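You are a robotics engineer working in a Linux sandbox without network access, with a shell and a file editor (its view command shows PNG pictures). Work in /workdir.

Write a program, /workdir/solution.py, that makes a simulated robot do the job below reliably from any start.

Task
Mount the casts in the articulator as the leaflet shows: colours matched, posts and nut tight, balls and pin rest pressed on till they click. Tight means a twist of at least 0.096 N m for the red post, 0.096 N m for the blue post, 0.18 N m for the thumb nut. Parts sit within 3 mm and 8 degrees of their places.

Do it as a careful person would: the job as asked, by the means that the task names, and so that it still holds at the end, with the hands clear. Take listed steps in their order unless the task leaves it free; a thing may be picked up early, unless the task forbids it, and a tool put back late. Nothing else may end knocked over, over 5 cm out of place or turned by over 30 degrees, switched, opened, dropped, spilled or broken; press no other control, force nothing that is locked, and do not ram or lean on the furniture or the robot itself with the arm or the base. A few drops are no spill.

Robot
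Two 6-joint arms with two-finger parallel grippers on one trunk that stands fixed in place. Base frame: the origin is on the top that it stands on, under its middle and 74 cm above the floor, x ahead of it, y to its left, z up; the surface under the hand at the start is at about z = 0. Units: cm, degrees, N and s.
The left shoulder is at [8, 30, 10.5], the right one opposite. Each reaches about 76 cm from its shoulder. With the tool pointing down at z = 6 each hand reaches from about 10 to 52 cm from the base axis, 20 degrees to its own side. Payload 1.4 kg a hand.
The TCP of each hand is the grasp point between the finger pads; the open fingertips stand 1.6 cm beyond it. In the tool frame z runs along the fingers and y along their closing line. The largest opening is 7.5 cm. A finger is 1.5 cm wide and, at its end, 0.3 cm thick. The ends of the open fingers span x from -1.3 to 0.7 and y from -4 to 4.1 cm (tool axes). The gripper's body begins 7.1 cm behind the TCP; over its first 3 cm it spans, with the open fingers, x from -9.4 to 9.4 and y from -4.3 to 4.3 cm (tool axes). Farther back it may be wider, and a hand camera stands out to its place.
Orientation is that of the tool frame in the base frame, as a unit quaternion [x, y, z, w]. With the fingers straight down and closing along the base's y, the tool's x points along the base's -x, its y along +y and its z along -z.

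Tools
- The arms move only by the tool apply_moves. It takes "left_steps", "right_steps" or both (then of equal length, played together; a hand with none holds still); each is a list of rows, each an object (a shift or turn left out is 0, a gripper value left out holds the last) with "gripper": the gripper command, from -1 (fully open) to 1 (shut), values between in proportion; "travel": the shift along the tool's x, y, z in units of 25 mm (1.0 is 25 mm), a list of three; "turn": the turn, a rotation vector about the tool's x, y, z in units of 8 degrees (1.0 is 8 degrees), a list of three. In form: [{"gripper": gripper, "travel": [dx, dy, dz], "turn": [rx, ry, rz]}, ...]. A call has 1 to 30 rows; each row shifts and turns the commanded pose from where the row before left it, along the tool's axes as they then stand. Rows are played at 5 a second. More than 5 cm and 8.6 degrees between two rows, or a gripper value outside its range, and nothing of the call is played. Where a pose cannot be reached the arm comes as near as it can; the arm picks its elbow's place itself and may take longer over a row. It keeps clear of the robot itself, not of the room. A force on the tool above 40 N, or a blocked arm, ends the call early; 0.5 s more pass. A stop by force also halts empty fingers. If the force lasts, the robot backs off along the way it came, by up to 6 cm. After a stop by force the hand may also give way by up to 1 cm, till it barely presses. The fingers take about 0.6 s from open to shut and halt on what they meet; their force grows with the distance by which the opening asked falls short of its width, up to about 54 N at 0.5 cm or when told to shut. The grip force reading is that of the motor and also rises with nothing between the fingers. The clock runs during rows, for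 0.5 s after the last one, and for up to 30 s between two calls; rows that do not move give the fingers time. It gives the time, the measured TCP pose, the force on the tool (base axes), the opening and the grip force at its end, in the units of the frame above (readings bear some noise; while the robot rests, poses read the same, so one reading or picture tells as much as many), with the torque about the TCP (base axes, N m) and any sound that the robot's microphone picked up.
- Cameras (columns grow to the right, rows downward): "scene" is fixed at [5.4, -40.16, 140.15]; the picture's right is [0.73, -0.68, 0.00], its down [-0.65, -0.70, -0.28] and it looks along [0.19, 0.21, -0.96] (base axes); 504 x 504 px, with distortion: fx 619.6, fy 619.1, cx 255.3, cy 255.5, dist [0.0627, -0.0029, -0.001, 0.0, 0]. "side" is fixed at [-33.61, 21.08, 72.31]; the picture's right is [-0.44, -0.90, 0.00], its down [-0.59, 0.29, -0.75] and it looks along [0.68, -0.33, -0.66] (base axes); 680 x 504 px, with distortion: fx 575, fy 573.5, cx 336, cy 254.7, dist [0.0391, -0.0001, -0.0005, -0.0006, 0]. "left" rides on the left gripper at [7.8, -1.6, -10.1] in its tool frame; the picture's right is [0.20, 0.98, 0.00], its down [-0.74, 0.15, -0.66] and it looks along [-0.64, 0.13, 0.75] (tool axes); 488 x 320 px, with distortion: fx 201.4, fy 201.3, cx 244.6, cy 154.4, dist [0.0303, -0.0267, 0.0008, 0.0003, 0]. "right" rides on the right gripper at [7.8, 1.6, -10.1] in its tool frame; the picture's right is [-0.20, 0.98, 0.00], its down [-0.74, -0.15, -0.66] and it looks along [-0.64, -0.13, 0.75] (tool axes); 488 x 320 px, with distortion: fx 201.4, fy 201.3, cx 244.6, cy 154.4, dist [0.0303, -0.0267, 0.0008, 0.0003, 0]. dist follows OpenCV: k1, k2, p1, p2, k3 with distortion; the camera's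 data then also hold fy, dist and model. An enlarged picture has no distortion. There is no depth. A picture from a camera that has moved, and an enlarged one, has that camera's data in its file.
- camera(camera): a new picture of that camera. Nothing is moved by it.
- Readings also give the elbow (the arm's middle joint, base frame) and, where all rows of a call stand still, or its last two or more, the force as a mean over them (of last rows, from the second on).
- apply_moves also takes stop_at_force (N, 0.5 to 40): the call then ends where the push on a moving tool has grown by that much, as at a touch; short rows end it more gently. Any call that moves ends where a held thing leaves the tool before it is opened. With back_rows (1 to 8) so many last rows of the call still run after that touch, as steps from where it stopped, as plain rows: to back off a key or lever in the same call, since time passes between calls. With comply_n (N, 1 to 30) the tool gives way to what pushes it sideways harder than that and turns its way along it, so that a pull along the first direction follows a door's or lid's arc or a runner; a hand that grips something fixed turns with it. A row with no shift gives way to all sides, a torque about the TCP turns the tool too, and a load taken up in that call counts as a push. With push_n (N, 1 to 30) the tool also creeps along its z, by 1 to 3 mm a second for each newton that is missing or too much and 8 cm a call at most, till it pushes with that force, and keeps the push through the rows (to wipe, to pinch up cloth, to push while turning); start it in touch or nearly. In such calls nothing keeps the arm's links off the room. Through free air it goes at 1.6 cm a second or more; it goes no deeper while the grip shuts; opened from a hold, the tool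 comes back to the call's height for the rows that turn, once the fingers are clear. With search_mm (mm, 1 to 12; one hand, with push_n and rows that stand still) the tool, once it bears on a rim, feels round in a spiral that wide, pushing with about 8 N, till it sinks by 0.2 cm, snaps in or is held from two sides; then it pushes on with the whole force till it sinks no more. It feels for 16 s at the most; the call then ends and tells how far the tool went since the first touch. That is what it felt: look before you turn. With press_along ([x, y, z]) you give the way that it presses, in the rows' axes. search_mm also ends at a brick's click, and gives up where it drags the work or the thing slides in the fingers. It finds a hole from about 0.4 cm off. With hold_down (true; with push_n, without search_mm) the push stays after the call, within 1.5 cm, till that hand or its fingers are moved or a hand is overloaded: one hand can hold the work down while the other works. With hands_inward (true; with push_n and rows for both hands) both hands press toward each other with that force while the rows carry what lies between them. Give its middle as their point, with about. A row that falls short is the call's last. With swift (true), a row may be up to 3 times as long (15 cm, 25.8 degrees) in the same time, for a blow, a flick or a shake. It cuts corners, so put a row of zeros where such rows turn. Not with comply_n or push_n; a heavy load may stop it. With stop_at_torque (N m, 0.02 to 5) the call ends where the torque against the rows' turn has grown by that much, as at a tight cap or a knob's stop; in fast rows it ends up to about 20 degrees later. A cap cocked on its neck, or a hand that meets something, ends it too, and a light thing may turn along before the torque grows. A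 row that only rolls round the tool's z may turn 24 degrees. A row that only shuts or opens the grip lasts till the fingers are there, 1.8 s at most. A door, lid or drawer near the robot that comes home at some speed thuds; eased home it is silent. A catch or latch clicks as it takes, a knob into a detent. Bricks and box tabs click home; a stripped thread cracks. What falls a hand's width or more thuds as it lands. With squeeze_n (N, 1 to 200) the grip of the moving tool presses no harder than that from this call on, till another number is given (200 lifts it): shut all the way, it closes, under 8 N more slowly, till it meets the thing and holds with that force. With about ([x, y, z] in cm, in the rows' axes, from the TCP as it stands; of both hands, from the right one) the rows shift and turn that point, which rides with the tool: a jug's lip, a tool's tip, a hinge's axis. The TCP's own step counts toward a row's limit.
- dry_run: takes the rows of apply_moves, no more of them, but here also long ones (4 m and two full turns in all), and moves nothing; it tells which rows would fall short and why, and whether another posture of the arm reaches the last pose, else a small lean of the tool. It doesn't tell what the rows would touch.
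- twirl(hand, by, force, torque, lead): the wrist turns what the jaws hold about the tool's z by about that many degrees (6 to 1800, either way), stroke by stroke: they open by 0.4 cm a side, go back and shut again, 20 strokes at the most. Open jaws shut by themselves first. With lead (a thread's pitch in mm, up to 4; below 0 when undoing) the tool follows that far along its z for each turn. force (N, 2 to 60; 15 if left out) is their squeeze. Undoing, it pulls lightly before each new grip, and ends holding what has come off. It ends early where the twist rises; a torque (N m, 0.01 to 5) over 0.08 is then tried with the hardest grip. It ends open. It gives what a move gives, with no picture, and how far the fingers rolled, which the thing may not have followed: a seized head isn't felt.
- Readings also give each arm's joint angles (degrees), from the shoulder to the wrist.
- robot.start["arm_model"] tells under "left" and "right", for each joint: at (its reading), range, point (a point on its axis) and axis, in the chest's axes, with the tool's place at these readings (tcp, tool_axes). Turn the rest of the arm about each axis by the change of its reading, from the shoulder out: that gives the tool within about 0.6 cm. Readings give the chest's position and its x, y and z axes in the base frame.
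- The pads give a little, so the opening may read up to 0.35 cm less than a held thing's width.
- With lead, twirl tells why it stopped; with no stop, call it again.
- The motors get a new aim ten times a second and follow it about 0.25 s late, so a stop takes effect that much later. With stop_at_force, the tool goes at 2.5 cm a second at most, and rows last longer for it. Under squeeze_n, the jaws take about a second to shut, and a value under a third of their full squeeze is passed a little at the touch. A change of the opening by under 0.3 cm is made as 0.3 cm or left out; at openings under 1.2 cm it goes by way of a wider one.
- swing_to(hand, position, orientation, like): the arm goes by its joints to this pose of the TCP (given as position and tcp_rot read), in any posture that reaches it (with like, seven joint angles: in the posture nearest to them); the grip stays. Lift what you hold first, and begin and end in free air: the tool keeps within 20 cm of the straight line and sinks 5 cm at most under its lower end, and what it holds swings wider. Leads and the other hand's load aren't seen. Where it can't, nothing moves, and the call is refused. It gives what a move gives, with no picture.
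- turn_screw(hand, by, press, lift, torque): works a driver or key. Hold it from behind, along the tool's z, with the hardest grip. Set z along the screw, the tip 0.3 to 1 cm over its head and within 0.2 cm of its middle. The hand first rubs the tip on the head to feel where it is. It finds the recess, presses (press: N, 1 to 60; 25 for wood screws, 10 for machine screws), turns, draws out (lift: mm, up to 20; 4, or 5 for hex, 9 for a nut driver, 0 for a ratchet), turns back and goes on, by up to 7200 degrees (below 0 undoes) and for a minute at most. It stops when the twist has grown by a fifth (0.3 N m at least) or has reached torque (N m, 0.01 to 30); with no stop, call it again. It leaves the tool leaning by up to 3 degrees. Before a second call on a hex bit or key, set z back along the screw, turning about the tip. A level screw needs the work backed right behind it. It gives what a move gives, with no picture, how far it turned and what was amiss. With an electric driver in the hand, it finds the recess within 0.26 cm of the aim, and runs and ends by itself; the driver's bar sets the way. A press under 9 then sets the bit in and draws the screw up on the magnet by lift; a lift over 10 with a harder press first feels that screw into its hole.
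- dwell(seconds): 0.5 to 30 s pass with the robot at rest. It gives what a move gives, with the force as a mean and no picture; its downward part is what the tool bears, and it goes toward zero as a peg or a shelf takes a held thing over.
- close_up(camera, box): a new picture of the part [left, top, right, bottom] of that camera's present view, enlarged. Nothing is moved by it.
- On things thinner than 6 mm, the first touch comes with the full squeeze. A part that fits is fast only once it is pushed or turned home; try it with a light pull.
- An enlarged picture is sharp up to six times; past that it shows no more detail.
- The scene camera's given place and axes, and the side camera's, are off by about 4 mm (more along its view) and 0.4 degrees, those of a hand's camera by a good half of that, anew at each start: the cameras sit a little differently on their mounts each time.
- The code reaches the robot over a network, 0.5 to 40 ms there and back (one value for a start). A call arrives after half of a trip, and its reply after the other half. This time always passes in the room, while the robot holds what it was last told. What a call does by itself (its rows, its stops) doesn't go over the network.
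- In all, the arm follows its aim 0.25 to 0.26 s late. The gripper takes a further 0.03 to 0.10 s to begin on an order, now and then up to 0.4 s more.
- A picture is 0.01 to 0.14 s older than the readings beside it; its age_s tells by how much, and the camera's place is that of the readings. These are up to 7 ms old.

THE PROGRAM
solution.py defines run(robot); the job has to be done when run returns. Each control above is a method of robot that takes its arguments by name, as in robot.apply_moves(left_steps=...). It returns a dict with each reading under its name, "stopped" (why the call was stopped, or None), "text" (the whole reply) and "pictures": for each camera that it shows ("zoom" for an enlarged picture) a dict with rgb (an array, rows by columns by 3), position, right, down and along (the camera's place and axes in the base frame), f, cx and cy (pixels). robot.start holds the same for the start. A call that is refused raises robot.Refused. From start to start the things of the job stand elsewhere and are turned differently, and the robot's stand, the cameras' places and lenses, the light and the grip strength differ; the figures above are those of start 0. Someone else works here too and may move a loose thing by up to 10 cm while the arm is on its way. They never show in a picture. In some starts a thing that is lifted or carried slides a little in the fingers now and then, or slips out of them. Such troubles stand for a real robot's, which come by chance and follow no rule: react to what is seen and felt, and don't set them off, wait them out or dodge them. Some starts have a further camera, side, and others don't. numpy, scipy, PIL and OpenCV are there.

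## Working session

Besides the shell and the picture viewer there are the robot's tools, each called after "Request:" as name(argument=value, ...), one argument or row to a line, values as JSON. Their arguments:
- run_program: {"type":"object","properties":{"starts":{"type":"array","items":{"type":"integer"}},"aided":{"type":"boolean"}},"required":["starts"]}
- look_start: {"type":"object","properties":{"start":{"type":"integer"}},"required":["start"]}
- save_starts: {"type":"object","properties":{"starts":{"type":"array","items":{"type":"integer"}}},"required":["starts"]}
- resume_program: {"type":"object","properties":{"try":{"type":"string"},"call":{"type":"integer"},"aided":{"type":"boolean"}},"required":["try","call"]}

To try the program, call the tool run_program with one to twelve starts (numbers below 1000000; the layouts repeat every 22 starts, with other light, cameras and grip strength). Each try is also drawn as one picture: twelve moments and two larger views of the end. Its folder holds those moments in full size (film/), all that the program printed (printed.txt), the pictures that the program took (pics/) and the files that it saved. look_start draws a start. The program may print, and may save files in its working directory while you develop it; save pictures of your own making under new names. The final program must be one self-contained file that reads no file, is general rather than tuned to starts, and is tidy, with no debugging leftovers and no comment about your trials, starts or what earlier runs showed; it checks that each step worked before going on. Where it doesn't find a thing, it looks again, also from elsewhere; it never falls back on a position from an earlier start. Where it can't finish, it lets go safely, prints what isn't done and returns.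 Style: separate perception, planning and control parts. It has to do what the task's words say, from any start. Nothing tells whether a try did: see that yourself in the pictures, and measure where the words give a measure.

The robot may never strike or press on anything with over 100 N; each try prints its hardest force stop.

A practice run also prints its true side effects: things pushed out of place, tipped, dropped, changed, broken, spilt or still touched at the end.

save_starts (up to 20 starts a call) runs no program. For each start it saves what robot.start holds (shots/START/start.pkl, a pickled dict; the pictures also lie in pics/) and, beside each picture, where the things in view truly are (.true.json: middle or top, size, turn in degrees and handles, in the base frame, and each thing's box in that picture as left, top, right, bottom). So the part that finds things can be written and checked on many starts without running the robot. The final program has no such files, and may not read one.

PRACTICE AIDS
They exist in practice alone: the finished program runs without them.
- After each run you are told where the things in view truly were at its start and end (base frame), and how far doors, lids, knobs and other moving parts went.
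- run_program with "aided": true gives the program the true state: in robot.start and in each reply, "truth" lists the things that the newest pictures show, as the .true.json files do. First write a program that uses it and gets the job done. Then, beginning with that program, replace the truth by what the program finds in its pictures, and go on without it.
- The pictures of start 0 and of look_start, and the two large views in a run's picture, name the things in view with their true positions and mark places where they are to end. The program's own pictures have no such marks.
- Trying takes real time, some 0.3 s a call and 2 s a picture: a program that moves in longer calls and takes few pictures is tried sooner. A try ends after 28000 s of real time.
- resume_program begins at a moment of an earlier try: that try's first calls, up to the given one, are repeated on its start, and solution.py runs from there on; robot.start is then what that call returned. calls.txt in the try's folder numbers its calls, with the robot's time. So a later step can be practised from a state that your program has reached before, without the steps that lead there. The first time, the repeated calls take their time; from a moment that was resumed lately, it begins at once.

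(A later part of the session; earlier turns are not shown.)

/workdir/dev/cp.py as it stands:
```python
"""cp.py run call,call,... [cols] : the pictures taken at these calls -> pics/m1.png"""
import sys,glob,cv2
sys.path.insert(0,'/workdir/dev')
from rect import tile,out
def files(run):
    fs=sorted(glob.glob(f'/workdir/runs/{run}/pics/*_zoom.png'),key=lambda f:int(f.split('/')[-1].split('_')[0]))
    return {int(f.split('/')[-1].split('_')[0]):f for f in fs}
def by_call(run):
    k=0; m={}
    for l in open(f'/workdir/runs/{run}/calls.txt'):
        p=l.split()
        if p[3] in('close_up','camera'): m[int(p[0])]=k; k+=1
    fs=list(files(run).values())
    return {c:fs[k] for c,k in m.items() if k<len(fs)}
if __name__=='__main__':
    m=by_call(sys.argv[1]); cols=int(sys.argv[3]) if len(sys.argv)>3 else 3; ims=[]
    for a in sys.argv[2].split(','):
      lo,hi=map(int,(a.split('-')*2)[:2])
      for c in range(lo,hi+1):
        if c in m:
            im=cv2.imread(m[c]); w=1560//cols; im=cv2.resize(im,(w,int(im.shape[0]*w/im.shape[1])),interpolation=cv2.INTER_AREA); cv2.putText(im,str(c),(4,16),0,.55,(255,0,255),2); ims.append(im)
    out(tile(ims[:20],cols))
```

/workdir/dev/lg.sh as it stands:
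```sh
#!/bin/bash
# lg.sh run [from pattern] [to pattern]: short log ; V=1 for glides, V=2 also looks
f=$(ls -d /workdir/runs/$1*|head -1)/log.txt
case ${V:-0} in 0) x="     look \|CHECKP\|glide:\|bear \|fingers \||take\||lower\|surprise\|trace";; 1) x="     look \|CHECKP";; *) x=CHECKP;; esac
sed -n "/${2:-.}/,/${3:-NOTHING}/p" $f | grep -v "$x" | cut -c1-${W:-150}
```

View /workdir/pics/m1.png

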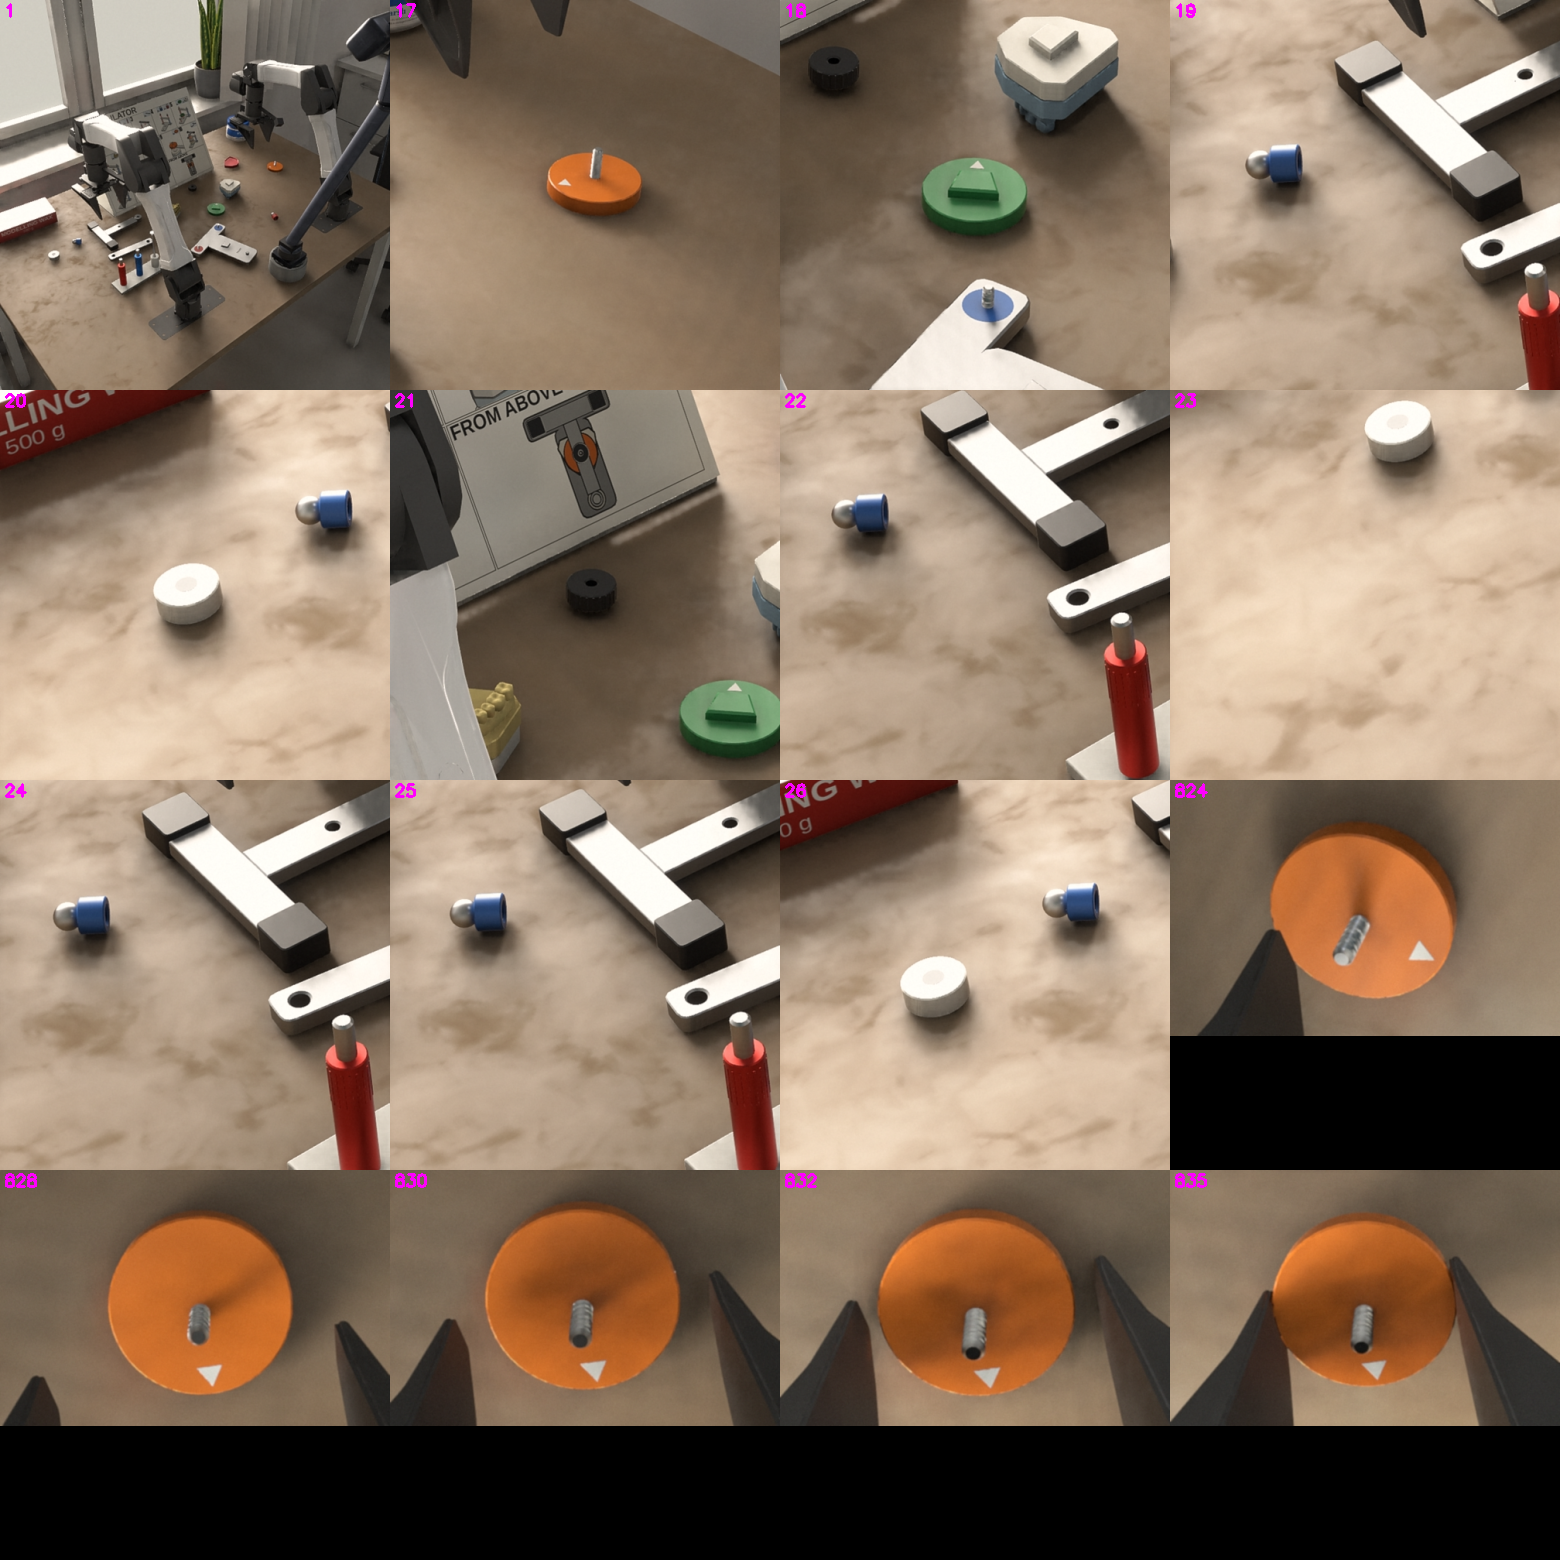

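```bash
cd /workdir && V=2 W=210 dev/lg.sh 049_start238 "survey" "take" | grep -v "swing\|surprise" | cut -c1-210 | head -70; python3 dev/cp.py 049_start238 1-6 3
```

```text
[0 0s] survey
[3 0s]       confirm scene base MISSED off 0.5 score 0.62 ['best 0.65(array([0.45, 1.  , 0.47], dtype=float32), np.float64(0.5960105236435679))']
[4 0s]       confirm scene wax box MISSED off 2.9 score 0.64 ['best 0.64(array([0.62, 0.78], dtype=float32), np.float64(0.6967451607620375))']
[13 0s]       confirm scene green plate MISSED off 1.1 score 0.72 ['best 0.66(array([0.4 , 0.71], dtype=float32), np.float64(0.6005500071429852))']
[19 0s]    search scene 16 lost ['base', 'wax box', 'green plate', 'thumb nut']
[23 48s] |find [base, wax box, green plate, thumb nut]
[27 48s]       confirm scene base MISSED off 0.9 score 0.61 ['best 0.65(array([0.47, 0.99, 0.47], dtype=float32), np.float64(0.6065105974691115))']
[30 48s]    search scene 4 lost ['base']
[31 48s]       at truth base shows 0.25 score 0.64 top [ 0.71 15.71 -1.67  3.81]
[34 48s]       confirm scene base MISSED off 0.6 score 0.61 ['best 0.66(array([0.39, 0.99, 0.62], dtype=float32), np.float64(0.6126193261047228))']
[34 48s]    search scene 1 lost ['base']
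[38 65s]       at truth base shows 0.48 score 0.60 top [ 0.7  15.71 -1.67  3.81]
[41 65s]    search scene 1 lost ['base']
[43 72s]       at truth base shows 0.48 score 0.60 top [ 0.7  15.71 -1.67  3.81]
[46 72s]    search scene 1 lost ['base']
[50 81s]       at truth base shows 0.25 score 0.62 top [ 0.71 15.71 -1.67  3.81]
[53 81s]       confirm scene base MISSED off 0.9 score 0.60 ['best 0.66(array([0.39, 0.99, 0.62], dtype=float32), np.float64(0.6132059082825115))']
[53 81s]    search scene 1 lost ['base']
[54 88s]    look down on [16.  0.  0.] left
[55 88s]       at truth base shows 0.91 score 0.57 top [  0.63  22.64 -27.4    2.28]
[58 88s]    search left 1 lost ['base']
[59 94s]    look down on [  4. -24.   0.] left
[60 94s]       at truth base shows 1.00 score 0.54 top [  0.62  23.63 -46.21   3.9 ]
[62 94s]    search left 1 lost ['base']
[65 105s]    look down on [ 4. 44.  0.] right
[66 105s]       at truth base shows 0.00 score 0.40 top [ 0.68 47.38 27.04  5.71]
[67 105s]    search right 1 lost ['base']
[69 114s]    look down on [0. 4. 0.] left
[70 114s]       at truth base shows 0.57 score 0.53 top [ 0.6  15.71  0.31  3.71]
[71 114s]    search left 1 lost ['base']
[72 119s]    look down on [ 20. -28.   0.] left
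[73 119s]       at truth base shows 0.87 score 0.54 top [  0.69  20.66 -27.4    2.48]
[74 119s]    search left 1 lost ['base']
[78 129s]    look down on [ 80. -48.   0.] right
[79 129s]       at truth base shows 0.00 score 0.40 top [ 0.47 91.92 -8.59  4.28]
[79 129s]    search right 1 lost ['base']
[82 136s]    look down on [16. 60.  0.] left
[83 136s]       at truth base shows 0.00 score 0.40 top None
[83 136s]    search left 1 lost ['base']
[86 144s]    look down on [-8. 28.  0.] right
[87 144s]       at truth base shows 0.00 score 0.40 top [ 0.65 42.44 24.07  5.71]
[89 144s]    search right 1 lost ['base']
[91 154s]    look down on [  4. -20.   0.] left
[92 154s]       at truth base shows 1.00 score 0.55 top [  0.59  21.65 -36.31   2.57]
[92 154s]    search left 1 lost ['base']
[94 162s]    look down on [ 64. -60.   0.] right
[95 162s]       at truth base shows 0.00 score 0.40 top None
[95 162s]    search right 1 lost ['base']
[96 168s]    look down on [ 0. 40.  0.] right
[97 168s]       at truth base shows 0.00 score 0.40 top [ 0.72 45.41 24.07  5.14]
[98 168s]    search right 1 lost ['base']
[100 175s]    look down on [ 32. -36.   0.] right
[101 175s]       at truth base shows 0.00 score 0.46 top [  0.56  18.68 -55.11   0.86]
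[101 175s]    search right 1 lost ['base']
[104 180s]    look down on [28. 56.  0.] left
[105 180s]       at truth base shows 0.00 score 0.40 top None
[105 180s]    search left 1 lost ['base']
[107 187s]    look down on [0. 0. 0.] left
[108 187s]       at truth base shows 0.82 score 0.54 top [  0.58  24.62 -31.36   0.95]
[108 187s]    search left 1 lost ['base']
[111 198s]    look down on [-8. 16.  0.] right
[112 198s]       at truth base shows 0.00 score 0.40 top [ 0.65 46.39 29.02  5.81]
[113 198s]    search right 1 lost ['base']
[114 206s]    look down on [ 88. -40.   0.] right
[115 206s]       at truth base shows 0.00 score 0.40 top None
[115 206s]    search right 1 lost ['base']
[116 206s]       at truth base shows 0.58 score 0.75 top [ 0.77 15.71 -1.67  3.81]
[119 206s]       confirm scene base MISSED off 0.9 score 0.71 ['best 0.72(array([0.58, 0.8 , 0.7 ], dtype=float32), np.float64(0.6673785658985988))', 'row 0.72 m0.60 l59']
[119 206s]    search scene 1 lost ['base']
[120 206s]       at truth base shows 0.00 score 0.40 top [ 0.62 86.97 -8.59  4.19]
```

View /workdir/pics/m1.png

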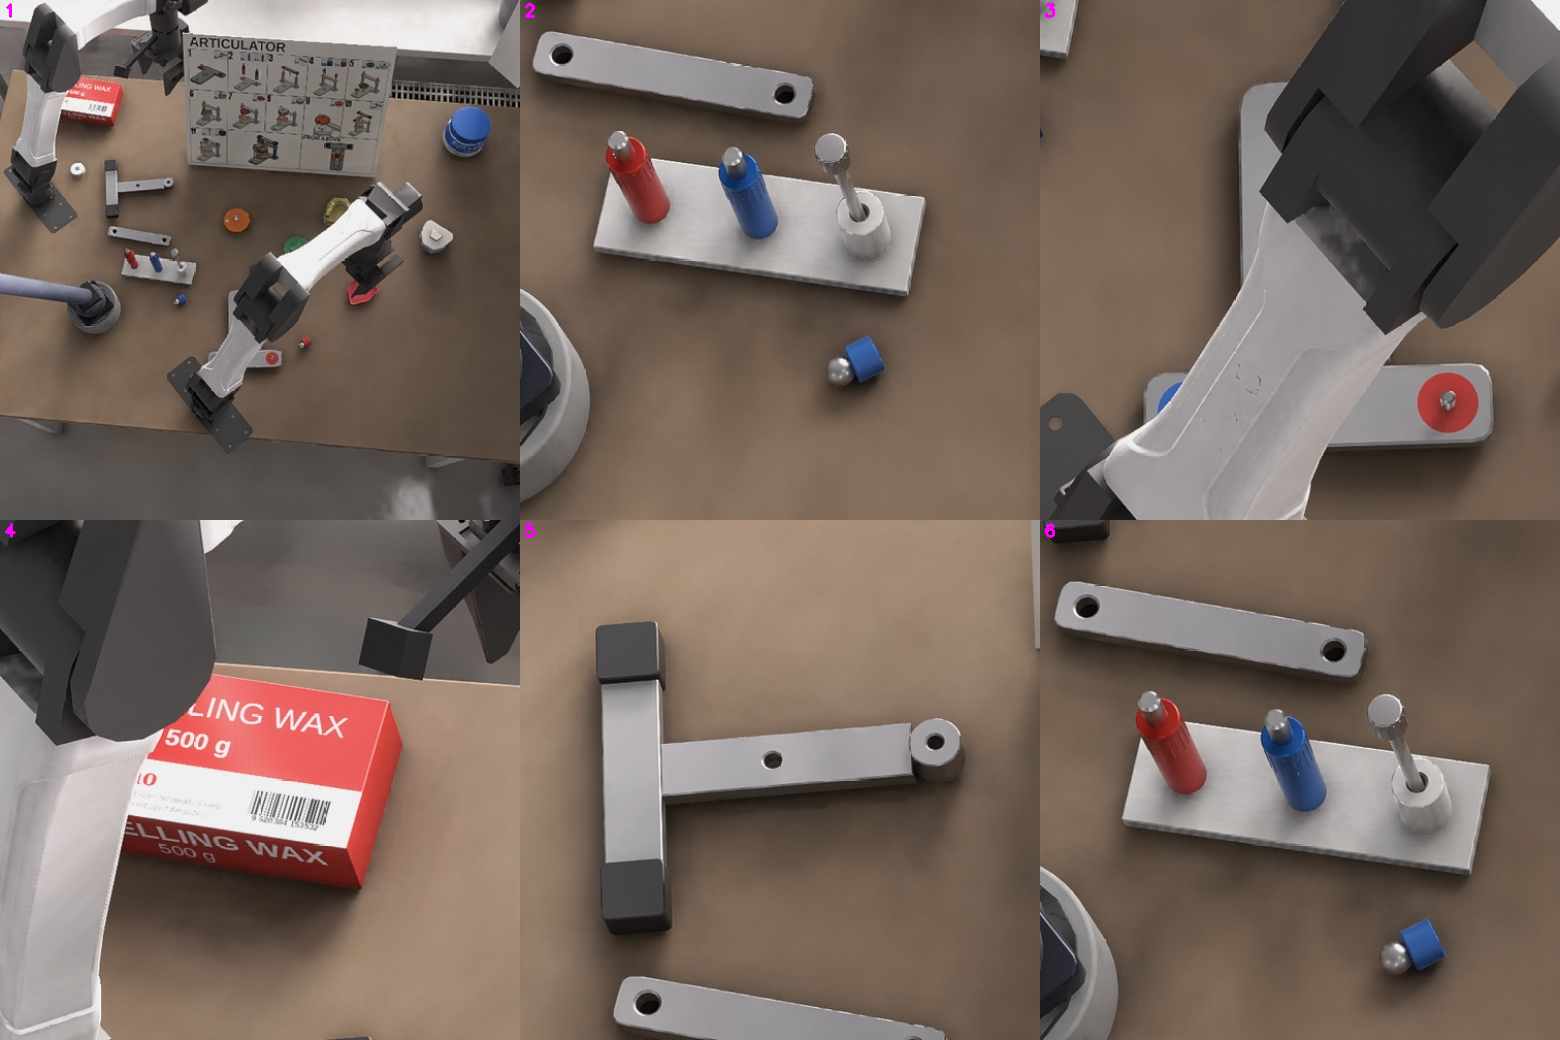

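```bash
cd /workdir && wc -l src/*.py
```

```text
   120 src/a_geometry.py
   198 src/b_shapes.py
   109 src/b_things.py
   217 src/c_belief.py
   208 src/c_vision.py
   173 src/c_weyes.py
   469 src/c_xfinder.py
    95 src/d_kinematics.py
   175 src/e_room.py
   480 src/f_planner.py
    48 src/f_steps.py
   207 src/g_arm.py
   590 src/h_skills.py
   139 src/i_job.py
  3228 total
```

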